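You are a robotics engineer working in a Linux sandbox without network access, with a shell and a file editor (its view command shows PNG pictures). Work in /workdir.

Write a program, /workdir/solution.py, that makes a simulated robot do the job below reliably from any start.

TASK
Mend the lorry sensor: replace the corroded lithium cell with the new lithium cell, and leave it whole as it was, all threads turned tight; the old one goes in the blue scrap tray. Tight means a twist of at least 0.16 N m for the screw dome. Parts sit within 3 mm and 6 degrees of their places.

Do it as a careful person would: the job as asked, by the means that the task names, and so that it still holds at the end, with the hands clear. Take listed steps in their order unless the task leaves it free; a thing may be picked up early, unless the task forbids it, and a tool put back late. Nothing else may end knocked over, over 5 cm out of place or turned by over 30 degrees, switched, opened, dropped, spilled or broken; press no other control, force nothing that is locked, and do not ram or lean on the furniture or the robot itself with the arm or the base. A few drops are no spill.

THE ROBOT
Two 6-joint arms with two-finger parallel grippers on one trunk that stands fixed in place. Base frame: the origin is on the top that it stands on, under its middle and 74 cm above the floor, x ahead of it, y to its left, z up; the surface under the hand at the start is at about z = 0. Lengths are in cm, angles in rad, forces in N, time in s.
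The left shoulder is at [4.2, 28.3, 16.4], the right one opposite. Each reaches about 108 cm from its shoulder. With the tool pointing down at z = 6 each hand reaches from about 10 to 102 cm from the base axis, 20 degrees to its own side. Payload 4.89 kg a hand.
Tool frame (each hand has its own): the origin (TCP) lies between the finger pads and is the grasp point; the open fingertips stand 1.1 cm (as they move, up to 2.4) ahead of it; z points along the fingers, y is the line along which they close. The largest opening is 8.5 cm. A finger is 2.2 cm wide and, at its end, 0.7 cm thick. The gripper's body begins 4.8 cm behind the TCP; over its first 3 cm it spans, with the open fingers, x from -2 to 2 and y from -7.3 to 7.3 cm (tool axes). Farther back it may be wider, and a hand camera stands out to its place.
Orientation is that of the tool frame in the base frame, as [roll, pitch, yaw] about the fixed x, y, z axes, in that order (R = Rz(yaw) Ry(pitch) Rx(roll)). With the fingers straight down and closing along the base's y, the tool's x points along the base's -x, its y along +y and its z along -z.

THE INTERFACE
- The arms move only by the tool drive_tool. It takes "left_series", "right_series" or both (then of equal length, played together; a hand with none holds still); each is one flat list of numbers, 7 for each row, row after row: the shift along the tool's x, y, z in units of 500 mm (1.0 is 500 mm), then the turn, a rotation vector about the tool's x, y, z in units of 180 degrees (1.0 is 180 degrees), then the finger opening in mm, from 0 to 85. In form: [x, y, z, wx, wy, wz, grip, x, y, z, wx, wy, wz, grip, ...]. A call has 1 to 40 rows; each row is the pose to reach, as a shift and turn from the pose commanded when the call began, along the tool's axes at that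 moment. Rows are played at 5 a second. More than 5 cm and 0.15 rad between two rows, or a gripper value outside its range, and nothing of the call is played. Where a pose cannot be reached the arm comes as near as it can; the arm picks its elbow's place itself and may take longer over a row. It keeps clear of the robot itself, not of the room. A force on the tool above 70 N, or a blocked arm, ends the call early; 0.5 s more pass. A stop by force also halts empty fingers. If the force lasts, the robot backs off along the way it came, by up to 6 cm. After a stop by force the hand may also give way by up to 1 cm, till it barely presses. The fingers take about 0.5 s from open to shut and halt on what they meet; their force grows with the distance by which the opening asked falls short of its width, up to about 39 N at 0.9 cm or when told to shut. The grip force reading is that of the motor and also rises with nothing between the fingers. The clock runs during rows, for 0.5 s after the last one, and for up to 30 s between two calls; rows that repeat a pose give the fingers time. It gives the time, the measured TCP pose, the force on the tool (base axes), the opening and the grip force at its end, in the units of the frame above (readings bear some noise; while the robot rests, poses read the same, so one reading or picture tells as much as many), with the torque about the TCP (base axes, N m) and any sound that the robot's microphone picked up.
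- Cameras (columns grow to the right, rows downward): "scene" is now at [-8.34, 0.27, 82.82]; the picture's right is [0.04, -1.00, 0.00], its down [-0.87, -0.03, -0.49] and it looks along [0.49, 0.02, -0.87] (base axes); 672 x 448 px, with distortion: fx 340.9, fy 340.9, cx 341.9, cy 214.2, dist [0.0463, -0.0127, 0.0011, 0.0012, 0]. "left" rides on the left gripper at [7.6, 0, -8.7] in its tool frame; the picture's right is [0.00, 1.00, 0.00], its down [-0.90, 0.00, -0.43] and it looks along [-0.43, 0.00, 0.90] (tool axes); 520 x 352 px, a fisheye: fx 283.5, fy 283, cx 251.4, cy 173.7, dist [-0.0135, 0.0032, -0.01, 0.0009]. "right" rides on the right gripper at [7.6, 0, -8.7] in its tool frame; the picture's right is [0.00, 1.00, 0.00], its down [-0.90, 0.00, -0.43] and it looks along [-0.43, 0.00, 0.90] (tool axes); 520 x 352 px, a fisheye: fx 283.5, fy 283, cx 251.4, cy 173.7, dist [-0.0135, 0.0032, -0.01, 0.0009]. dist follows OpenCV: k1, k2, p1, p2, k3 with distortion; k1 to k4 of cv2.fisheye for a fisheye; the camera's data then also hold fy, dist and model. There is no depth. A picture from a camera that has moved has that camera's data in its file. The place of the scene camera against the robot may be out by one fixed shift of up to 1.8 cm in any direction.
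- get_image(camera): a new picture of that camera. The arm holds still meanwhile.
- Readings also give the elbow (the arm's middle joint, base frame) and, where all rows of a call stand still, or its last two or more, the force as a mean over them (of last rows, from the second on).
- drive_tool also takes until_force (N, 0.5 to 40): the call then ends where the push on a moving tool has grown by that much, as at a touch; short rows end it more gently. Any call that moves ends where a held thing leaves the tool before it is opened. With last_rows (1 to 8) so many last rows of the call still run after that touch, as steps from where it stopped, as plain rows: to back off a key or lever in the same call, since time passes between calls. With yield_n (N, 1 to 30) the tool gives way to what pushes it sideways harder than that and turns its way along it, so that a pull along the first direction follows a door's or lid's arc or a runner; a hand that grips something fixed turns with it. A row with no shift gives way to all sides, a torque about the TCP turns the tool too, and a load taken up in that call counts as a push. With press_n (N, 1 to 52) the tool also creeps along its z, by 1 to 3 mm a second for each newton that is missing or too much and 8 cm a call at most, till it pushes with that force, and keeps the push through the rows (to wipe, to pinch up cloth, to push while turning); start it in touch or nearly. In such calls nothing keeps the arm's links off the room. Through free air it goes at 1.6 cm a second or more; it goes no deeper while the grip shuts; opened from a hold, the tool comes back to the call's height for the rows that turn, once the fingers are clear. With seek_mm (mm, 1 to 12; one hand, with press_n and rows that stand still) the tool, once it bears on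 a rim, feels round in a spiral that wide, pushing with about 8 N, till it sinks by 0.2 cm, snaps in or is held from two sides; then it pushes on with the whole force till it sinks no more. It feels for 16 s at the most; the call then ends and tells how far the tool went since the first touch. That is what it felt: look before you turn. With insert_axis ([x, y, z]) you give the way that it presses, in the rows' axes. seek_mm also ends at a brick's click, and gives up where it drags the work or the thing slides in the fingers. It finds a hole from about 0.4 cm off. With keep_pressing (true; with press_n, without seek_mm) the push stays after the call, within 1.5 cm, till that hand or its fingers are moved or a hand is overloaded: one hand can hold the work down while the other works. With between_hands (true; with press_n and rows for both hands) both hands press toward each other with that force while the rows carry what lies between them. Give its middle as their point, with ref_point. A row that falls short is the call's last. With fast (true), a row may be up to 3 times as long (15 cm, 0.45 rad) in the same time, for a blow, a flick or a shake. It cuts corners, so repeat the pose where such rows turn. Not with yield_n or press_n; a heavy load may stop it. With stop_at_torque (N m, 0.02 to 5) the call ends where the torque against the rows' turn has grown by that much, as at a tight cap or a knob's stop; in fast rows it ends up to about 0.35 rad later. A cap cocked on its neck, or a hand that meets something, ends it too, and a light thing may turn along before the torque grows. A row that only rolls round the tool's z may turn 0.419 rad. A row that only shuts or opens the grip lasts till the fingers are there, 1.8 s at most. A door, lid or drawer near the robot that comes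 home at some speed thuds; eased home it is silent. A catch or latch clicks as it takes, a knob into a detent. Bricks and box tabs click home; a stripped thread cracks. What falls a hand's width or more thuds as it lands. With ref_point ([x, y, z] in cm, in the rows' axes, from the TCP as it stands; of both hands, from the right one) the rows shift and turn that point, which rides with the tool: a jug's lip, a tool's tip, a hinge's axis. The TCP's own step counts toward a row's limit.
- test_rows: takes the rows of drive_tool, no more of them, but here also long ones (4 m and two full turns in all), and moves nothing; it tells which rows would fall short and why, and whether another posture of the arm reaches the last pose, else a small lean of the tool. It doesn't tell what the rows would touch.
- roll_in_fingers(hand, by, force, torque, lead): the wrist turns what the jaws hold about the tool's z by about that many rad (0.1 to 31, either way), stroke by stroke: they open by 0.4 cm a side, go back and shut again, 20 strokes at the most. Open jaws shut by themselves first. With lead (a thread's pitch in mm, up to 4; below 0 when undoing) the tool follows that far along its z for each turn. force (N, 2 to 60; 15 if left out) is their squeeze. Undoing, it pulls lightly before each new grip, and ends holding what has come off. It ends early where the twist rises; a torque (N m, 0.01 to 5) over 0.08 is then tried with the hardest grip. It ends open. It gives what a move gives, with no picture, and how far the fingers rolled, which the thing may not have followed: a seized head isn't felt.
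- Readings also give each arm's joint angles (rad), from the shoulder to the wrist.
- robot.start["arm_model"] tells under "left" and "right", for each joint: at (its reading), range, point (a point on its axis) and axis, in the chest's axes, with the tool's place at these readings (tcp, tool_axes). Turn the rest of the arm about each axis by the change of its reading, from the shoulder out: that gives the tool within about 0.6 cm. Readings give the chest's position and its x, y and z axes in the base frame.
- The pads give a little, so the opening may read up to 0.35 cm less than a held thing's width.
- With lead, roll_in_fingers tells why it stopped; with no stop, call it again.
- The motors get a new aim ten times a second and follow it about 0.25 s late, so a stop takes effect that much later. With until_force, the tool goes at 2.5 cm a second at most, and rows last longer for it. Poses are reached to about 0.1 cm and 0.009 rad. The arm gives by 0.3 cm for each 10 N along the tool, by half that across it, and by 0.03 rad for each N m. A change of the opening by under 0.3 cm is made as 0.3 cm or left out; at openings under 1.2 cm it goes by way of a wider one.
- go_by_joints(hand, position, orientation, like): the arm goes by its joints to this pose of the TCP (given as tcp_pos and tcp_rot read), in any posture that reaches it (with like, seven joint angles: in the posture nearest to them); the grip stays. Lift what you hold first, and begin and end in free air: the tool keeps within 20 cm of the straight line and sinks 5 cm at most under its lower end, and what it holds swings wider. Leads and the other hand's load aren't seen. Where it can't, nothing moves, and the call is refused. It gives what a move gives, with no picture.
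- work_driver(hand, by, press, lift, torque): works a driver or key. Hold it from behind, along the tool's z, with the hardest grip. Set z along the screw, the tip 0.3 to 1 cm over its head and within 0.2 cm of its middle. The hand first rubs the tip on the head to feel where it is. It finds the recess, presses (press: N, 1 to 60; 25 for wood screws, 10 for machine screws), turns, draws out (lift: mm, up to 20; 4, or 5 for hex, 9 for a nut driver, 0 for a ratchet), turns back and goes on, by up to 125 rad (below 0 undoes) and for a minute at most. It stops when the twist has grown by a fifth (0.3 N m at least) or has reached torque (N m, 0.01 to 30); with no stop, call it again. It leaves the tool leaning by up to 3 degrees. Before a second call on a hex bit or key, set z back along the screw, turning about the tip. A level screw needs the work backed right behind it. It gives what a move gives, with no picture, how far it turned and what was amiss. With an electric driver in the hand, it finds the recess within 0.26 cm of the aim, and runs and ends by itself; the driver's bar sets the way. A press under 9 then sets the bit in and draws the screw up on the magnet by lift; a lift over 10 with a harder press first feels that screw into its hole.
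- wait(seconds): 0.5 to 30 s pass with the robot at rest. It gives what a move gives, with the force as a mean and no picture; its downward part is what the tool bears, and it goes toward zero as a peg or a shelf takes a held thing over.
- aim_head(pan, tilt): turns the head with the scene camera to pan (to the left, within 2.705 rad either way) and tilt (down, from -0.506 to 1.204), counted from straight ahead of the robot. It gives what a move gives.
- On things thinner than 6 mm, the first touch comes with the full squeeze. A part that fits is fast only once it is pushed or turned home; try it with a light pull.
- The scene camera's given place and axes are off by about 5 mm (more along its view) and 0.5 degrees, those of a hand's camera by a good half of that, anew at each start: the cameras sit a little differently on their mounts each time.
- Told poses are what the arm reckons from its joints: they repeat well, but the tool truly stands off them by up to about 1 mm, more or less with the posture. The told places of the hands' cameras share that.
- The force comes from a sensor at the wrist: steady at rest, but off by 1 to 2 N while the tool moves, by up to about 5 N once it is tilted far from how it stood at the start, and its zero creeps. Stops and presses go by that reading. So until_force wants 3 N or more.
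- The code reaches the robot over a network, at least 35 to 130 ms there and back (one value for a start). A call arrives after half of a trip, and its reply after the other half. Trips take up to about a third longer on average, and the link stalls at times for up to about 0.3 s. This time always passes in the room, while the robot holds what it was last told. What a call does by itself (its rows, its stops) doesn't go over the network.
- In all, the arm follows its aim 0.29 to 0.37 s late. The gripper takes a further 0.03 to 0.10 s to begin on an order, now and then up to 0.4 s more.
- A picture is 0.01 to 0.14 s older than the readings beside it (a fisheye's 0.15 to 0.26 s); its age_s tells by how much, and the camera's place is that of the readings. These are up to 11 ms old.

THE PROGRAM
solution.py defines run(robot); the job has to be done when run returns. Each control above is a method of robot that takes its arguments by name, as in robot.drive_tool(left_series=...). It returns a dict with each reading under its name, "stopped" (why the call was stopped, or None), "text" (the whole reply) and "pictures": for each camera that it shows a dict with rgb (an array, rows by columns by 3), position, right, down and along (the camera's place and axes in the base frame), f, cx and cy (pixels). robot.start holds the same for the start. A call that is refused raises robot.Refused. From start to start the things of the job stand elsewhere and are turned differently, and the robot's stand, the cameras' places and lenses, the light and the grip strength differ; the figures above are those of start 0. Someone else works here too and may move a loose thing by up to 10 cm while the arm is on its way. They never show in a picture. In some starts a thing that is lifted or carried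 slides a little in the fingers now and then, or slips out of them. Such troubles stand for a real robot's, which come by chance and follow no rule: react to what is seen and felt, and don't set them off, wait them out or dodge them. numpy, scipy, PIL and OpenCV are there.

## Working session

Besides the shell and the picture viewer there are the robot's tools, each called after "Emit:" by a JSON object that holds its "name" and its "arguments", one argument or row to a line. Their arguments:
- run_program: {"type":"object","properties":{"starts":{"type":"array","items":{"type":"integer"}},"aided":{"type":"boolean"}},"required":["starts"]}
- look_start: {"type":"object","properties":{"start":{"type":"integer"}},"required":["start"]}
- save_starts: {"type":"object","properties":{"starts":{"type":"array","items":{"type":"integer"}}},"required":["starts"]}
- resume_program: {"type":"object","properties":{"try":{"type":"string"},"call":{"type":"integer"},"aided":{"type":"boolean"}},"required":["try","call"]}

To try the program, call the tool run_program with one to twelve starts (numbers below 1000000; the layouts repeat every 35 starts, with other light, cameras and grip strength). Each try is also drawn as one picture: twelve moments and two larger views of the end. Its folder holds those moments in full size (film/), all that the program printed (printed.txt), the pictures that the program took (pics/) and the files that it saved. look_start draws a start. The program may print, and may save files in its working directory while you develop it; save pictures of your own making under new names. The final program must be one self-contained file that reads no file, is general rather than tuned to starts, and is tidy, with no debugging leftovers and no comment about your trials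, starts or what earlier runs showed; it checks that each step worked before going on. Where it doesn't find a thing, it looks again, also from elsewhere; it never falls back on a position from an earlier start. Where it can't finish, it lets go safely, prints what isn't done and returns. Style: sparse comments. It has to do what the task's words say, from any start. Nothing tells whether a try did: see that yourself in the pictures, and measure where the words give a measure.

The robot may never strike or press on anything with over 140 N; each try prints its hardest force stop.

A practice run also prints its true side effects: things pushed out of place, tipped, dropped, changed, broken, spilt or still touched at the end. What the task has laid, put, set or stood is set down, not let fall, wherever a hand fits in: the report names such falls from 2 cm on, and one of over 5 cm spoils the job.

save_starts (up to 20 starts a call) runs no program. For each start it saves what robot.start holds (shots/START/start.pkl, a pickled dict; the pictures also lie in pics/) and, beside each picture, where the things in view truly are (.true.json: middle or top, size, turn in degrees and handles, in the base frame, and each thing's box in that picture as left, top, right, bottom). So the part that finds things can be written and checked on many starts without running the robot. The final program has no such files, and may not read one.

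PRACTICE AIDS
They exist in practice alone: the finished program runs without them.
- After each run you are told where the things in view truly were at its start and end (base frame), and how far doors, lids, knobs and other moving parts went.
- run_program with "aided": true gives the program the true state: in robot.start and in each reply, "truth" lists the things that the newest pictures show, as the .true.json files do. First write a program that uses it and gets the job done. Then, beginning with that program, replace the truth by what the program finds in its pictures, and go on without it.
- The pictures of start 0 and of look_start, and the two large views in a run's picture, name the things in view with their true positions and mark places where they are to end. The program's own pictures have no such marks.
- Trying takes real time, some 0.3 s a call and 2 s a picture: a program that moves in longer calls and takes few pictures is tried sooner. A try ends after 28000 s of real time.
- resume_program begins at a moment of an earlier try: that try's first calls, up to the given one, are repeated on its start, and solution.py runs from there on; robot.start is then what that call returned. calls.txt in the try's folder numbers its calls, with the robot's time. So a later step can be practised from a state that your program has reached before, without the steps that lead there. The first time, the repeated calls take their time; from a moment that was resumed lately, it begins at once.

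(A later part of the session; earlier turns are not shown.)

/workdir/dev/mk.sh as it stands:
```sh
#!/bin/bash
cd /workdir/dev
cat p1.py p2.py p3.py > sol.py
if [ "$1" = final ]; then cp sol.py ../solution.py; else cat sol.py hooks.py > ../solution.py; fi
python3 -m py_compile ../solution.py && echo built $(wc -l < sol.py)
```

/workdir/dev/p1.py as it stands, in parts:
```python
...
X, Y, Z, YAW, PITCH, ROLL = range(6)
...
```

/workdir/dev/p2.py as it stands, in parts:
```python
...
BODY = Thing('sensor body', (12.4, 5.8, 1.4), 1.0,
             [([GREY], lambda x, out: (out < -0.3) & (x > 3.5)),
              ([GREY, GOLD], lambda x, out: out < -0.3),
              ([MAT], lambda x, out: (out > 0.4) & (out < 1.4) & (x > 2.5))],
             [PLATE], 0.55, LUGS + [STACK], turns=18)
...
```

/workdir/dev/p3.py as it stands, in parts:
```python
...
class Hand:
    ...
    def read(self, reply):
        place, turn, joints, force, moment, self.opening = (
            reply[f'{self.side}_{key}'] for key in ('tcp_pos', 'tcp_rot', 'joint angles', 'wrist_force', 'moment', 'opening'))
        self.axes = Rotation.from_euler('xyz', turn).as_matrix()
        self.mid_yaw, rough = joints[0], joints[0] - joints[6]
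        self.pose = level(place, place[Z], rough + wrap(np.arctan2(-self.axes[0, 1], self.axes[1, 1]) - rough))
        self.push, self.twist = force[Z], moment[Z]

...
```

Emit:
{"name": "run_program", "arguments": {
  "starts": [9,10,11,22,26,32]
}}

```text
start 9: the program crashed; ended at 8 s after 6 calls; force stops 0; side effects: none; picture: runs/015_start9/film.png
truly, at the start (base frame, cm): lorry sensor body middle [40.2, 8.1, 3.2], turned -74.0 degrees; new lithium cell middle [37.2, -3.8, 2.3], turned -90.0 degrees; screw dome middle [40.2, 8.1, 4.4], turned -74.0 degrees; blue scrap tray top [29.3, -14.8, 1.5], turned -90.0 degrees; lorry sensor leaflet middle [59.3, 9.3, 13.3], turned -90.0 degrees; scrap tray middle [29.3, -14.8, 2.3], turned -90.0 degrees; green parts board middle [31.1, 11.2, 1.0], turned -90.0 degrees
truly, at the end (base frame, cm): lorry sensor body middle [40.2, 8.1, 3.2], turned -74.0 degrees; new lithium cell middle [37.2, -3.8, 2.3], turned -90.0 degrees; screw dome middle [40.2, 8.1, 4.4], turned -74.0 degrees; blue scrap tray top [29.3, -14.8, 1.5], turned -90.0 degrees; green parts board middle [31.1, 11.2, 1.0], turned -90.0 degrees; lorry sensor leaflet middle [59.3, 9.3, 13.3], turned -90.0 degrees; scrap tray middle [29.3, -14.8, 2.3], turned -90.0 degrees
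t=8 pics 1
Traceback (most recent call last):
  File "solution.py", line 949, in run
    try: _run(_Proxy(robot))
         ~~~~^^^^^^^^^^^^^^^
  File "solution.py", line 868, in run
    job.persist(*step)
    ~~~~~~~~~~~^^^^^^^
  File "solution.py", line 715, in persist
    if step(*args):
       ~~~~^^^^^^^
  File "solution.py", line 725, in prepare
    self.calibrate()
    ~~~~~~~~~~~~~~^^
  File "solution.py", line 899, in g
    try: r = f(self, *a, **k)
             ~^^^^^^^^^^^^^^^
  File "solution.py", line 588, in calibrate
    self.find(BODY)
    ~~~~~~~~~^^^^^^
  File "solution.py", line 899, in g
    try: r = f(self, *a, **k)
             ~^^^^^^^^^^^^^^^
  File "solution.py", line 541, in find
    guess, yaw = self.where[thing], self.grip_yaw(thing)
                                    ~~~~~~~~~~~~~^^^^^^^
  File "solution.py", line 528, in grip_yaw
    flips = (0, np.pi) if thing is not BODY else (self.in_hand[YAW] * bool(self.held and self.held.turns),)
                                                  ~~~~~~~~~~~~^^^^^
TypeError: 'NoneType' object is not subscriptable

start 10: the program crashed; ended at 9 s after 6 calls; force stops 0; side effects: none; picture: runs/015_start10/film.png
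truly, at the start (base frame, cm): lorry sensor body middle [42.3, 5.4, 3.2], turned -114.0 degrees; new lithium cell middle [39.0, -6.0, 2.3], turned -90.0 degrees; screw dome middle [42.3, 5.4, 4.4], turned -114.0 degrees; blue scrap tray top [29.4, -0.5, 1.5], turned 150.0 degrees; lorry sensor leaflet middle [59.8, 9.0, 13.3], turned -90.0 degrees; green parts board middle [33.0, 9.0, 1.0], turned -90.0 degrees; scrap tray middle [29.4, -0.5, 2.3], turned 150.0 degrees
truly, at the end (base frame, cm): lorry sensor body middle [42.3, 5.4, 3.2], turned -114.0 degrees; new lithium cell middle [39.0, -6.0, 2.3], turned -90.0 degrees; screw dome middle [42.3, 5.4, 4.4], turned -114.0 degrees; blue scrap tray top [29.4, -0.5, 1.5], turned 150.0 degrees; green parts board middle [33.0, 9.0, 1.0], turned -90.0 degrees; scrap tray middle [29.4, -0.5, 2.3], turned 150.0 degrees; lorry sensor leaflet middle [59.8, 9.0, 13.3], turned -90.0 degrees
t=9 pics 1
Traceback (most recent call last):
  File "solution.py", line 949, in run
    try: _run(_Proxy(robot))
         ~~~~^^^^^^^^^^^^^^^
  File "solution.py", line 868, in run
    job.persist(*step)
    ~~~~~~~~~~~^^^^^^^
  File "solution.py", line 715, in persist
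    if step(*args):
       ~~~~^^^^^^^
  File "solution.py", line 725, in prepare
    self.calibrate()
    ~~~~~~~~~~~~~~^^
  File "solution.py", line 899, in g
    try: r = f(self, *a, **k)
             ~^^^^^^^^^^^^^^^
  File "solution.py", line 588, in calibrate
    self.find(BODY)
    ~~~~~~~~~^^^^^^
  File "solution.py", line 899, in g
    try: r = f(self, *a, **k)
             ~^^^^^^^^^^^^^^^
  File "solution.py", line 541, in find
    guess, yaw = self.where[thing], self.grip_yaw(thing)
                                    ~~~~~~~~~~~~~^^^^^^^
  File "solution.py", line 528, in grip_yaw
    flips = (0, np.pi) if thing is not BODY else (self.in_hand[YAW] * bool(self.held and self.held.turns),)
                                                  ~~~~~~~~~~~~^^^^^
TypeError: 'NoneType' object is not subscriptable

start 11: the program crashed; ended at 11 s after 6 calls; force stops 0; side effects: none; picture: runs/015_start11/film.png
truly, at the start (base frame, cm): lorry sensor body middle [25.2, 2.2, 3.2], turned -49.0 degrees; new lithium cell middle [37.5, -3.1, 2.3], turned -91.0 degrees; screw dome middle [25.2, 2.2, 4.4], turned -49.0 degrees; blue scrap tray top [29.2, -13.9, 1.5], turned -91.0 degrees; lorry sensor leaflet middle [59.8, 9.0, 13.3], turned -90.0 degrees; green parts board middle [31.8, 12.1, 1.0], turned -91.0 degrees
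truly, at the end (base frame, cm): lorry sensor body middle [25.2, 2.2, 3.2], turned -49.0 degrees; new lithium cell middle [37.5, -3.1, 2.3], turned -91.0 degrees; screw dome middle [25.2, 2.2, 4.4], turned -49.0 degrees; blue scrap tray top [29.2, -13.9, 1.5], turned -91.0 degrees; green parts board middle [31.8, 12.1, 1.0], turned -91.0 degrees; lorry sensor leaflet middle [59.8, 9.0, 13.3], turned -90.0 degrees; scrap tray middle [29.2, -13.9, 2.3], turned -91.0 degrees
t=11 pics 1
Traceback (most recent call last):
  File "solution.py", line 949, in run
    try: _run(_Proxy(robot))
         ~~~~^^^^^^^^^^^^^^^
  File "solution.py", line 868, in run
    job.persist(*step)
    ~~~~~~~~~~~^^^^^^^
  File "solution.py", line 715, in persist
    if step(*args):
       ~~~~^^^^^^^
  File "solution.py", line 725, in prepare
    self.calibrate()
    ~~~~~~~~~~~~~~^^
  File "solution.py", line 899, in g
    try: r = f(self, *a, **k)
             ~^^^^^^^^^^^^^^^
  File "solution.py", line 588, in calibrate
    self.find(BODY)
    ~~~~~~~~~^^^^^^
  File "solution.py", line 899, in g
    try: r = f(self, *a, **k)
             ~^^^^^^^^^^^^^^^
  File "solution.py", line 541, in find
    guess, yaw = self.where[thing], self.grip_yaw(thing)
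                                    ~~~~~~~~~~~~~^^^^^^^
  File "solution.py", line 528, in grip_yaw
    flips = (0, np.pi) if thing is not BODY else (self.in_hand[YAW] * bool(self.held and self.held.turns),)
                                                  ~~~~~~~~~~~~^^^^^
TypeError: 'NoneType' object is not subscriptable

start 22: the program crashed; ended at 8 s after 6 calls; force stops 0; side effects: none; picture: runs/015_start22/film.png
truly, at the start (base frame, cm): lorry sensor body middle [21.8, 8.2, 3.2], turned -80.0 degrees; new lithium cell middle [37.9, -6.6, 2.3], turned -89.0 degrees; screw dome middle [21.8, 8.2, 4.4], turned -80.0 degrees; blue scrap tray top [30.1, -17.8, 1.5], turned -89.0 degrees; lorry sensor leaflet middle [59.8, 9.0, 13.3], turned -90.0 degrees; scrap tray middle [30.1, -17.8, 2.3], turned -89.0 degrees; green parts board middle [31.6, 8.2, 1.0], turned -89.0 degrees
truly, at the end (base frame, cm): lorry sensor body middle [21.8, 8.2, 3.2], turned -80.0 degrees; new lithium cell middle [37.9, -6.6, 2.3], turned -89.0 degrees; screw dome middle [21.8, 8.2, 4.4], turned -80.0 degrees; blue scrap tray top [30.1, -17.8, 1.5], turned -89.0 degrees; green parts board middle [31.6, 8.2, 1.0], turned -89.0 degrees; lorry sensor leaflet middle [59.8, 9.0, 13.3], turned -90.0 degrees; scrap tray middle [30.1, -17.8, 2.3], turned -89.0 degrees
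t=8 pics 1
Traceback (most recent call last):
  File "solution.py", line 949, in run
    try: _run(_Proxy(robot))
         ~~~~^^^^^^^^^^^^^^^
  File "solution.py", line 868, in run
    job.persist(*step)
    ~~~~~~~~~~~^^^^^^^
  File "solution.py", line 715, in persist
    if step(*args):
       ~~~~^^^^^^^
  File "solution.py", line 725, in prepare
    self.calibrate()
    ~~~~~~~~~~~~~~^^
  File "solution.py", line 899, in g
    try: r = f(self, *a, **k)
             ~^^^^^^^^^^^^^^^
  File "solution.py", line 588, in calibrate
    self.find(BODY)
    ~~~~~~~~~^^^^^^
  File "solution.py", line 899, in g
    try: r = f(self, *a, **k)
             ~^^^^^^^^^^^^^^^
  File "solution.py", line 541, in find
    guess, yaw = self.where[thing], self.grip_yaw(thing)
                                    ~~~~~~~~~~~~~^^^^^^^
  File "solution.py", line 528, in grip_yaw
    flips = (0, np.pi) if thing is not BODY else (self.in_hand[YAW] * bool(self.held and self.held.turns),)
                                                  ~~~~~~~~~~~~^^^^^
TypeError: 'NoneType' object is not subscriptable

start 26: the program crashed; ended at 8 s after 6 calls; force stops 0; side effects: none; picture: runs/015_start26/film.png
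truly, at the start (base frame, cm): lorry sensor body middle [36.8, 20.7, 3.2], turned -127.0 degrees; new lithium cell middle [39.0, -1.0, 2.3], turned -90.0 degrees; screw dome middle [36.8, 20.7, 4.4], turned -127.0 degrees; blue scrap tray top [31.0, -12.0, 1.5], turned -90.0 degrees; lorry sensor leaflet middle [59.8, 14.0, 13.3], turned -90.0 degrees; scrap tray middle [31.0, -12.0, 2.3], turned -90.0 degrees; green parts board middle [33.0, 14.0, 1.0], turned -90.0 degrees
truly, at the end (base frame, cm): lorry sensor body middle [36.8, 20.7, 3.2], turned -127.0 degrees; new lithium cell middle [39.0, -1.0, 2.3], turned -90.0 degrees; screw dome middle [36.8, 20.7, 4.4], turned -127.0 degrees; blue scrap tray top [31.0, -12.0, 1.5], turned -90.0 degrees; green parts board middle [33.0, 14.0, 1.0], turned -90.0 degrees; lorry sensor leaflet middle [59.8, 14.0, 13.3], turned -90.0 degrees; scrap tray middle [31.0, -12.0, 2.3], turned -90.0 degrees
t=8 pics 1
Traceback (most recent call last):
  File "solution.py", line 949, in run
    try: _run(_Proxy(robot))
         ~~~~^^^^^^^^^^^^^^^
  File "solution.py", line 868, in run
    job.persist(*step)
    ~~~~~~~~~~~^^^^^^^
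  File "solution.py", line 715, in persist
    if step(*args):
       ~~~~^^^^^^^
  File "solution.py", line 725, in prepare
    self.calibrate()
    ~~~~~~~~~~~~~~^^
  File "solution.py", line 899, in g
    try: r = f(self, *a, **k)
             ~^^^^^^^^^^^^^^^
  File "solution.py", line 588, in calibrate
    self.find(BODY)
    ~~~~~~~~~^^^^^^
  File "solution.py", line 899, in g
    try: r = f(self, *a, **k)
             ~^^^^^^^^^^^^^^^
  File "solution.py", line 541, in find
    guess, yaw = self.where[thing], self.grip_yaw(thing)
                                    ~~~~~~~~~~~~~^^^^^^^
  File "solution.py", line 528, in grip_yaw
    flips = (0, np.pi) if thing is not BODY else (self.in_hand[YAW] * bool(self.held and self.held.turns),)
                                                  ~~~~~~~~~~~~^^^^^
TypeError: 'NoneType' object is not subscriptable

start 32: the program crashed; ended at 7 s after 6 calls; force stops 0; side effects: none; picture: runs/015_start32/film.png
truly, at the start (base frame, cm): lorry sensor body middle [33.2, 14.6, 3.2], turned -34.0 degrees; new lithium cell middle [39.0, -6.0, 2.3], turned -90.0 degrees; screw dome middle [33.2, 14.6, 4.4], turned -34.0 degrees; blue scrap tray top [29.4, -4.8, 1.5], turned 117.0 degrees; lorry sensor leaflet middle [60.2, 7.9, 13.3], turned -90.0 degrees; scrap tray middle [29.4, -4.8, 2.3], turned 117.0 degrees; green parts board middle [33.0, 9.0, 1.0], turned -90.0 degrees
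truly, at the end (base frame, cm): lorry sensor body middle [33.2, 14.6, 3.2], turned -34.0 degrees; new lithium cell middle [39.0, -6.0, 2.3], turned -90.0 degrees; screw dome middle [33.2, 14.6, 4.4], turned -34.0 degrees; blue scrap tray top [29.4, -4.8, 1.5], turned 117.0 degrees; green parts board middle [33.0, 9.0, 1.0], turned -90.0 degrees; scrap tray middle [29.4, -4.8, 2.3], turned 117.0 degrees; lorry sensor leaflet middle [60.2, 7.9, 13.3], turned -90.0 degrees
t=7 pics 1
Traceback (most recent call last):
  File "solution.py", line 949, in run
    try: _run(_Proxy(robot))
         ~~~~^^^^^^^^^^^^^^^
  File "solution.py", line 868, in run
    job.persist(*step)
    ~~~~~~~~~~~^^^^^^^
  File "solution.py", line 715, in persist
    if step(*args):
       ~~~~^^^^^^^
  File "solution.py", line 725, in prepare
    self.calibrate()
    ~~~~~~~~~~~~~~^^
  File "solution.py", line 899, in g
    try: r = f(self, *a, **k)
             ~^^^^^^^^^^^^^^^
  File "solution.py", line 588, in calibrate
    self.find(BODY)
    ~~~~~~~~~^^^^^^
  File "solution.py", line 899, in g
    try: r = f(self, *a, **k)
             ~^^^^^^^^^^^^^^^
  File "solution.py", line 541, in find
    guess, yaw = self.where[thing], self.grip_yaw(thing)
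                                    ~~~~~~~~~~~~~^^^^^^^
  File "solution.py", line 528, in grip_yaw
    flips = (0, np.pi) if thing is not BODY else (self.in_hand[YAW] * bool(self.held and self.held.turns),)
                                                  ~~~~~~~~~~~~^^^^^
TypeError: 'NoneType' object is not subscriptable
```

```bash
cd /workdir/dev; python3 - <<'E'
s=open('p3.py').read()
s=s.replace("""            flips = (0, np.pi) if thing is not BODY else (self.in_hand[YAW] * bool(self.held and self.held.turns),)
""","""            flips = (0, np.pi) if thing is not BODY else (self.in_hand[YAW] if self.held else 0,)
""")
open('p3.py','w').write(s)
E
./mk.sh
```

```text
built 879
```

Emit:
{"name": "run_program", "arguments": {
  "starts": [10]
}}

```text
start 10: the program ran to its end; ended at 746 s after 557 calls; force stops 0; side effects: none; picture: runs/016_start10/film.png
truly, at the start (base frame, cm): lorry sensor body middle [42.3, 5.4, 3.2], turned -114.0 degrees; new lithium cell middle [39.0, -6.0, 2.3], turned -90.0 degrees; screw dome middle [42.3, 5.4, 4.4], turned -114.0 degrees; blue scrap tray top [29.4, -0.5, 1.5], turned 150.0 degrees; lorry sensor leaflet middle [59.8, 9.0, 13.3], turned -90.0 degrees; green parts board middle [33.0, 9.0, 1.0], turned -90.0 degrees; scrap tray middle [29.4, -0.5, 2.3], turned 150.0 degrees
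truly, at the end (base frame, cm): lorry sensor body middle [42.3, 5.5, 3.2], turned -112.0 degrees; new lithium cell middle [42.4, 5.5, 3.5], turned -113.0 degrees; screw dome middle [42.3, 5.5, 4.4], turned -65.0 degrees; corroded lithium cell middle [29.4, -0.7, 1.9], turned -113.0 degrees; blue scrap tray top [29.4, -0.5, 1.5], turned 150.0 degrees; lorry sensor leaflet middle [59.8, 9.0, 13.3], turned -90.0 degrees; green parts board middle [33.0, 9.0, 1.0], turned -90.0 degrees; scrap tray middle [29.4, -0.5, 2.3], turned 150.0 degrees
t=40 TROUBLE the sensor body could not be measured
t=86 TROUBLE the sensor body could not be measured
t=124 TROUBLE the sensor body could not be measured
t=162 TROUBLE the sensor body could not be measured
t=189 TROUBLE the sensor body could not be measured
t=210 TROUBLE the sensor body could not be measured
t=238 TROUBLE the sensor body could not be measured
t=265 TROUBLE the sensor body could not be measured
t=293 TROUBLE the sensor body could not be measured
The sensor is mended and the corroded cell is in the tray.
t=746 pics 196
```

```bash
cd /workdir/runs/016_start10; head -42 log.txt | cut -c1-170; echo ...; awk '$1>293' log.txt | grep -v "shares\|> find\|> release" | cut -c1-175 | sed 's/  */ /g' | head -150
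```

```text
   6.5  > survey [sensor body,scrap tray,new cell]
   9.3   = spot view0 scrap tray [31.25 11.5   1.1 ] 43 -> [29.34 -0.55  1.1   2.62]
   9.3       shares 0.61
   9.3   = spot view0 sensor body [31.25 11.5   1.1 ] 43 -> [42.48  5.33  1.1   1.14]
   9.3       shares 0.84 0.64 0.68 0.64 0.45
   9.3   = spot view0 new cell [31.25 11.5   1.1 ] 43 -> [39.35 -6.58  1.1   1.57]
   9.3       shares 0.85 0.46 0.61 0.51
   9.3  > calibrate
   9.3   > find sensor body
  13.0    = spot view1 sensor body [42.48  5.33  1.1   1.14] 12 -> None
  13.0        shares 0.50 0.75 0.43 0.46
  13.0    > search sensor body
  14.6     = spot view2 sensor body [42.48  5.33  1.1   1.14] 14 -> None
  14.6         shares 0.62 0.51 0.53 0.51
  16.6     = spot view3 sensor body [42.48  5.33  1.1   1.14] 14 -> None
  16.6         shares 0.46 0.50 0.45 0.40
  16.6     > survey [sensor body]
  19.5      = spot view4 sensor body [31.25 11.5   1.1 ] 43 -> [42.49  5.25  1.1   1.14]
  19.5          shares 0.89 0.63 0.58 0.65 0.48 0.85
  22.8    = spot view5 sensor body [42.49  5.25  1.1   1.14] 12 -> None
  22.8        shares 0.45 0.72 0.43 0.48
  22.8    > search sensor body
  24.4     = spot view6 sensor body [42.49  5.25  1.1   1.14] 14 -> [42.34  5.58  1.1   1.15]
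  24.4         shares 0.60 0.58 0.51 0.57
  25.9    = spot view7 sensor body [42.34  5.58  1.1   1.15] 12 -> None
  25.9        shares 0.49 0.74 0.42 0.46 0.47
  25.9    > search sensor body
  27.5     = spot view8 sensor body [42.34  5.58  1.1   1.15] 14 -> [42.32  5.5   1.1   1.15]
  27.5         shares 0.66 0.61 0.53 0.63
  29.1    = spot view9 sensor body [42.32  5.5   1.1   1.15] 12 -> None
  29.1        shares 0.42 0.77 0.42 0.54
  29.1    > search sensor body
  30.7     = spot view10 sensor body [42.32  5.5   1.1   1.15] 14 -> None
  30.7         shares 0.65 0.53 0.53 0.50
  32.6     = spot view11 sensor body [42.32  5.5   1.1   1.15] 14 -> None
  32.6         shares 0.46 0.49 0.46 0.42
  32.6     > survey [sensor body]
  35.6      = spot view12 sensor body [31.25 11.5   1.1 ] 43 -> [42.48  5.21  1.1   1.14]
  35.6          shares 0.88 0.62 0.62 0.63 0.48 0.87
  39.0    = spot view13 sensor body [42.48  5.21  1.1   1.14] 12 -> None
  39.0        shares 0.48 0.74 0.43 0.45
  39.0    > search sensor body
...
 295.8 = spot view131 scrap tray [31.25 11.5 1.1 ] 43 -> [29.35 -0.6 1.1 2.62]
 295.8 = spot view131 sensor body [31.25 11.5 1.1 ] 43 -> [42.45 5.28 1.1 1.14]
 295.8 = spot view131 new cell [31.25 11.5 1.1 ] 43 -> [39.36 -6.56 1.1 1.57]
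 295.8 > calibrate
 299.7 = spot view132 sensor body [42.45 5.28 1.1 1.14] 12 -> None
 299.7 > search sensor body
 301.3 = spot view133 sensor body [42.45 5.28 1.1 1.14] 14 -> None
 303.3 = spot view134 sensor body [42.45 5.28 1.1 1.14] 14 -> None
 303.3 > survey [sensor body]
 306.3 = spot view135 sensor body [31.25 11.5 1.1 ] 43 -> [42.46 5.32 1.1 1.14]
 309.7 = spot view136 sensor body [42.46 5.32 1.1 1.14] 12 -> None
 309.7 > search sensor body
 311.3 = spot view137 sensor body [42.46 5.32 1.1 1.14] 14 -> [42.34 5.57 1.1 1.14]
 312.9 = spot view138 sensor body [42.34 5.57 1.1 1.14] 12 -> None
 312.9 > search sensor body
 314.6 = spot view139 sensor body [42.34 5.57 1.1 1.14] 14 -> [42.33 5.55 1.1 1.15]
 316.2 = spot view140 sensor body [42.33 5.55 1.1 1.15] 12 -> [42.25 5.42 1.1 1.15]
 335.0 fit closed sensor [view141,view142,view143,view144,view145,view146] [42.25 5.42 1.1 1.15] -> [42.3 5.42 1.1 1.14] 0.82
 335.0 > unscrew
 340.7 = spot view147 sensor body [42.3 5.42 1.1 1.14] 12 -> [42.31 5.41 1.1 1.14]
 349.9 #304 {'until_force': 6} [42.27, 5.43, 6.56] y-2.11 F [-0.3, -0.3, 0.6] M 0.01 op 7.2 
 351.3 #305 {'until_force': 6} [42.31, 5.42, 6.27] y-2.11 F [0.0, -0.3, 1.2] M 0.01 op 7.2 
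 355.2 #308 [42.32, 5.41, 6.26] y-2.11 F [0.3, -0.5, 0.2] M 0.0 op 5.76 
 355.2 = grip screw dome [42.31 5.41 2.35 1.14] -2.11 2.00 -> -1.20
 356.7 #309 {'press_n': 16} [42.38, 5.47, 5.92] y-2.11 F [-1.7, -1.1, 11.9] M -0.14 op 5.76 
 358.9 #310 {'press_n': 16} [42.32, 5.45, 5.84] y-1.31 F [-2.1, -1.0, 16.6] M -0.05 op 5.76 
 364.0 #311 {'press_n': 10} [42.35, 5.32, 5.94] y1.49 F [2.8, 0.7, 9.3] M -0.04 op 5.76 
 367.9 #312 {'press_n': 10} [42.37, 5.42, 5.99] y3.49 F [3.7, -0.8, 11.0] M -0.05 op 5.76 
 375.5 = spot view148 sensor body [42.31 5.41 1.1 1.14] 12 -> [42.32 5.4 1.1 1.15]
 384.8 #319 {'until_force': 6} [42.2, 5.4, 6.36] y-2.11 F [0.2, -0.1, 0.5] M 0.0 op 7.28 
 385.9 #320 {'until_force': 6} [42.28, 5.38, 6.49] y-2.11 F [-0.2, -0.6, 0.4] M -0.01 op 7.28 
 389.8 #323 [42.26, 5.38, 6.53] y-2.11 F [-0.3, -0.9, 2.9] M -0.01 op 5.76 
 389.8 = grip screw dome [42.32 5.4 2.57 1.15] -2.11 2.00 -> -0.50
 391.4 #324 {'press_n': 10} [42.26, 5.39, 6.53] y-2.11 F [-1.7, -2.3, 9.8] M 0.01 op 5.76 
 396.6 #325 {'press_n': 10} [42.36, 5.51, 6.6] y0.69 F [-2.4, 1.3, 9.7] M -0.04 op 5.76 
 401.9 #326 {'press_n': 10} [42.33, 5.4, 6.55] y3.49 F [-2.1, 0.8, 11.4] M -0.06 op 5.76 
 404.1 > take_out screw dome
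 404.1 > locate screw dome
 409.7 = spot view149 sensor body [42.32 5.4 1.1 1.15] 12 -> [42.34 5.4 1.1 1.16]
 409.7 fit screw dome [view149] [42.34 5.4 2.73 1.16] -> [42.39 5.38 2.73 1.16] 0.86
 409.7 > pick screw dome [42.39 5.38 2.73 1.16]
 413.1 #332 {'until_force': 6} [42.38, 5.29, 6.55] y1.16 F [0.3, -0.7, -0.2] M 0.0 op 7.24 
 414.2 #333 {'until_force': 6} [42.41, 5.35, 6.59] y1.16 F [0.0, -0.4, -0.4] M 0.0 op 7.24 
 418.1 #336 [42.4, 5.36, 6.64] y1.16 F [-0.2, -0.4, 0.3] M 0.0 op 5.72 
 418.1 = grip screw dome [42.39 5.38 2.73 1.16] 1.16 2.00 -> 0.20
 418.1 fit screw dome [view150] [42.41 5.37 2.73 1.16] -> [42.42 5.37 2.73 1.16] 0.69
 420.1 #338 [42.36, 5.36, 7.35] y1.16 F [-0.1, 0.3, -1.1] M -0.01 op 5.72 
 422.5 #340 [42.36, 5.35, 9.73] y1.16 F [-0.8, -0.4, -0.7] M -0.02 op 5.72 
 422.5 > set_down [33.75 8.5 1.1 ] 1.10
 424.4 #341 [33.73, 8.42, 9.67] y1.16 F [0.2, -0.9, 0.3] M -0.01 op 5.72 
 426.9 #342 {'until_force': 5} [33.76, 8.4, 5.4] y1.16 F [0.3, 0.1, 0.0] M 0.01 op 5.72 
 428.6 #343 {'until_force': 4} [33.75, 8.41, 5.15] y1.16 F [0.2, -0.4, 1.0] M 0.01 op 5.72 stopped in row 6 (right hand): TOUCH's line, 
 431.5 > take_out screw dome
 431.5 > locate screw dome
 433.4 = spot view151 screw dome [33.76 8.42 1.1 1.16] 12 -> [33.8 8.44 1.1 1.16]
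 434.9 fit screw dome [view151,view152] [33.8 8.44 1.1 1.16] -> [33.83 8.49 1.01 1.16] 0.77
 434.9 fit screw dome [view151,view152] [33.83 8.49 1.1 1.16] -> [33.81 8.48 1.1 1.16] 0.66
 434.9 > take_out radio board
 434.9 > locate radio board
 437.0 = spot view153 sensor body [42.34 5.4 1.1 1.16] 12 -> [42.27 5.43 1.1 1.16]
 437.0 fit radio board [view153] [42.27 5.43 4.7 1.16] -> [42.23 5.41 4.7 1.16] 0.94
 437.0 > pick radio board [42.23 5.41 4.7 1.16]
 440.1 #353 {'until_force': 6} [42.23, 5.29, 7.78] y1.16 F [-1.0, -0.1, 1.3] M 0.01 op 3.44 
 441.7 #354 {'until_force': 6} [42.3, 5.4, 7.38] y1.17 F [-0.3, 0.2, 0.2] M 0.01 op 3.44 
 445.6 #357 [42.17, 5.46, 7.38] y1.16 F [0.2, -0.6, 0.9] M 0.01 op 2.0 
 445.6 = grip radio board [42.23 5.41 4.7 1.16] 1.16 0.32 -> -0.50
 445.6 fit radio board [view154] [42.16 5.44 4.7 1.16] -> [42.17 5.44 4.7 1.16] 0.98
 447.5 #359 [42.19, 5.46, 8.07] y1.17 F [-0.3, -0.2, -0.7] M 0.0 op 2.0 
 449.5 #361 [42.18, 5.46, 8.57] y1.17 F [0.1, -0.8, -0.7] M -0.02 op 2.0 
 449.5 > set_down [38.25 16.5 1.1 ] 1.10
 451.6 #362 [38.22, 16.4, 8.48] y1.17 F [0.3, -0.7, -0.4] M 0.0 op 2.0 
 453.9 #363 {'until_force': 5} [38.23, 16.39, 4.68] y1.17 F [0.3, -0.2, 0.3] M 0.01 op 2.0 
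 456.9 #364 {'until_force': 4} [38.24, 16.4, 3.79] y1.17 F [0.5, -0.1, 2.2] M 0.01 op 2.0 stopped in row 12 (right hand): TOUCH's line, 
 459.9 > take_out radio board
 459.9 > locate radio board
 461.0 = spot view155 radio board [38.23 16.38 1.1 1.16] 12 -> [38.25 16.41 1.1 1.16]
 462.9 fit radio board [view155,view156] [38.25 16.41 1.1 1.16] -> [38.26 16.45 0.99 1.16] 0.97
 462.9 fit radio board [view155,view156] [38.26 16.45 1.1 1.16] -> [38.25 16.43 1.1 1.16] 0.89
 462.9 > take_out cell clamp
 462.9 > locate cell clamp
 464.8 = spot view157 sensor body [42.27 5.43 1.1 1.16] 12 -> [42.26 5.45 1.1 1.16]
 464.8 fit cell clamp [view157] [42.26 5.45 3.9 1.16] -> [42.2 5.42 3.9 1.16] 0.66
 464.8 > pick cell clamp [42.2 5.42 3.9 1.16]
 468.3 #374 {'until_force': 6} [42.19, 5.32, 6.87] y1.17 F [-0.3, -0.3, 0.8] M 0.01 op 2.8 
 469.9 #375 {'until_force': 6} [42.2, 5.38, 6.39] y1.16 F [-0.7, -0.7, 0.4] M 0.01 op 2.8 
 473.8 #378 [42.21, 5.41, 6.49] y1.16 F [-0.3, 0.0, 0.2] M 0.0 op 1.4 
 473.8 = grip cell clamp [42.2 5.42 3.9 1.16] 1.16 0.15 -> -0.40
 473.8 fit cell clamp [view158] [42.21 5.42 3.9 1.16] -> [42.21 5.43 3.9 1.16] 0.66
 475.7 #380 [42.22, 5.4, 7.13] y1.16 F [-0.2, -0.1, -0.1] M -0.01 op 1.4 
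 477.9 #382 [42.22, 5.42, 8.44] y1.16 F [-0.2, -0.3, -0.7] M -0.01 op 1.4 
 477.9 > set_down [ 41.75 -13.5 1.1 ] 1.10
 480.8 #383 [41.72, -13.61, 8.43] y1.17 F [-0.5, 0.0, 0.1] M 0.0 op 1.4 
 483.1 #384 {'until_force': 5} [41.8, -13.6, 4.61] y1.17 F [-0.3, -0.3, 0.6] M 0.01 op 1.4 
 485.9 #385 {'until_force': 4} [41.82, -13.57, 3.72] y1.17 F [0.7, -0.6, 1.2] M 0.01 op 1.4 stopped in row 11 (right hand): TOUCH's line, 
 488.8 > take_out cell clamp
 488.8 > locate cell clamp
 489.9 = spot view159 cell clamp [ 41.82 -13.56 1.1 1.16] 12 -> [ 41.84 -13.55 1.1 1.16]
 491.6 fit cell clamp [view159,view160] [ 41.84 -13.55 1.1 1.16] -> [ 41.86 -13.45 0.92 1.16] 0.81
 491.6 fit cell clamp [view159,view160] [ 41.86 -13.45 1.1 1.16] -> [ 41.85 -13.48 1.1 1.16] 0.82
 491.6 > scrap
 491.6 > locate corroded cell
 493.6 = spot view161 sensor body [42.26 5.45 1.1 1.16] 12 -> [42.25 5.47 1.1 1.16]
 493.6 fit corroded cell [view161] [42.25 5.47 3.1 1.16] -> [42.22 5.42 3.1 1.16] 0.83
 493.6 > pick corroded cell [42.22 5.42 3.1 1.16]
 497.3 #395 {'until_force': 6} [42.24, 5.36, 6.17] y1.16 F [-0.4, -0.1, 0.5] M 0.0 op 3.92 
 498.6 #396 {'until_force': 6} [42.21, 5.35, 5.77] y1.16 F [0.1, -0.3, 0.5] M 0.0 op 3.92 
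 502.6 #399 [42.23, 5.46, 5.83] y1.16 F [-0.7, -0.4, 1.4] M 0.0 op 2.44 
 502.6 = grip corroded cell [42.22 5.42 3.1 1.16] 1.16 0.35 -> -0.90
 502.6 fit corroded cell [view162] [42.21 5.42 3.1 1.16] -> [42.2 5.41 3.1 1.16] 0.76
 504.4 #401 [42.23, 5.46, 6.47] y1.16 F [-1.0, -0.2, 0.0] M -0.01 op 2.44 
 506.8 #403 [42.22, 5.46, 8.56] y1.17 F [0.0, 0.0, -0.4] M 0.0 op 2.44 
 509.3 #404 [29.4, -0.69, 8.54] y1.16 F [0.8, 0.4, 1.3] M 0.0 op 2.44 
 509.3 = spot view163 scrap tray [29.35 -0.6 1.1 2.62] 12 -> [29.3 -0.68 1.1 2.62]
 509.3 > set_down [29.3 -0.68 1.1 2.62] 1.50
 510.7 #406 [29.38, -0.78, 8.53] y1.16 F [0.7, 0.7, 1.0] M 0.0 op 2.44 
 512.8 #407 {'until_force': 5} [29.3, -0.74, 5.08] y1.16 F [0.4, 0.4, 1.1] M 0.0 op 2.44 
 515.6 #408 {'until_force': 4} [29.35, -0.77, 4.19] y1.16 F [0.3, -0.1, 1.9] M 0.01 op 2.44 stopped in row 11 (right hand): TOUCH's line, 
 518.4 > scrap
 518.4 > locate corroded cell
 521.6 = spot view164 corroded cell [29.33 -0.81 1.5 1.16] 12 -> [29.38 -0.78 1.5 1.16]
 523.0 fit corroded cell [view164,view165] [29.38 -0.78 1.5 1.16] -> [29.29 -0.72 1.28 1.16] 0.91
 523.0 fit corroded cell [view164,view165] [29.29 -0.72 1.1 1.16] -> [29.23 -0.68 1.1 1.16] 0.77
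 532.1 = spot view166 scrap tray [29.3 -0.68 1.1 2.62] 12 -> [29.26 -0.69 1.1 2.62]
 532.1 > put_in new cell
 532.1 > locate new cell
 539.8 = spot view167 new cell [39.36 -6.56 1.1 1.57] 12 -> [39.01 -5.63 1.1 1.57]
 541.0 = spot view168 new cell [39.01 -5.63 1.1 1.57] 12 -> [39.02 -5.69 1.1 1.57]
 542.5 fit new cell [view168,view169] [39.02 -5.69 1.1 1.57] -> [38.99 -5.97 1.66 1.57] 0.93
 542.5 fit new cell [view168,view169] [38.99 -5.97 1.9 1.57] -> [38.99 -6.03 1.9 1.57] 0.70
 542.5 > pick new cell [38.99 -6.03 1.9 1.57]
 546.9 #426 {'until_force': 6} [39.08, -6.06, 5.04] y1.57 F [-0.2, -0.2, 0.6] M 0.0 op 3.92 
 548.4 #427 {'until_force': 6} [38.96, -6.04, 4.63] y1.57 F [0.3, -0.3, 0.9] M 0.01 op 3.92 
 552.4 #430 [38.96, -6.06, 4.51] y1.58 F [0.6, 0.2, 0.9] M 0.0 op 2.44 
 552.4 = grip new cell [38.99 -6.03 1.9 1.57] 1.57 0.35 -> -0.60
 552.4 fit new cell [view170] [38.96 -6.03 1.9 1.58] -> [38.98 -6.11 1.9 1.58] 0.89
 554.2 #432 [38.95, -6.05, 5.19] y1.58 F [-0.5, 0.2, -0.1] M -0.01 op 2.44 
 555.7 #433 [39.02, -6.09, 8.49] y1.58 F [-0.1, -0.4, 0.3] M -0.01 op 2.44 
 555.7 > insert
 557.9 #434 [42.24, 5.41, 8.44] y1.17 F [0.0, -0.8, 0.4] M 0.0 op 2.44 
 557.9 = spot view171 sensor body [42.25 5.47 1.1 1.16] 12 -> [42.26 5.45 1.1 1.16]
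 557.9 fit new cell [view172] [42.24 5.36 5.83 1.17] -> [42.23 5.37 5.83 1.17] 0.91
 557.9 = slid view172 -> 0.02
 559.4 #437 [42.27, 5.42, 6.54] y1.16 F [-1.2, -0.2, 0.7] M 0.0 op 2.44 
 560.5 #438 [42.27, 5.41, 6.25] y1.16 F [-0.9, 0.2, 0.8] M 0.0 op 2.44 
 561.6 #439 [42.27, 5.41, 6.24] y1.16 F [-0.6, -0.1, 1.1] M -0.01 op 2.44 
 564.1 #440 {'until_force': 5} [42.24, 5.45, 5.72] y1.16 F [-0.5, 0.1, 2.8] M 0.0 op 2.44 stopped in row 8 (right hand): TOUCH's line, 
 566.7 > put_in new cell
 566.7 > locate new cell
 567.8 = spot view173 sensor body [42.26 5.45 1.1 1.16] 12 -> [42.24 5.46 1.1 1.16]
 567.8 fit new cell [view173] [42.24 5.46 3.1 1.16] -> [42.27 5.44 3.1 1.16] 0.92
```

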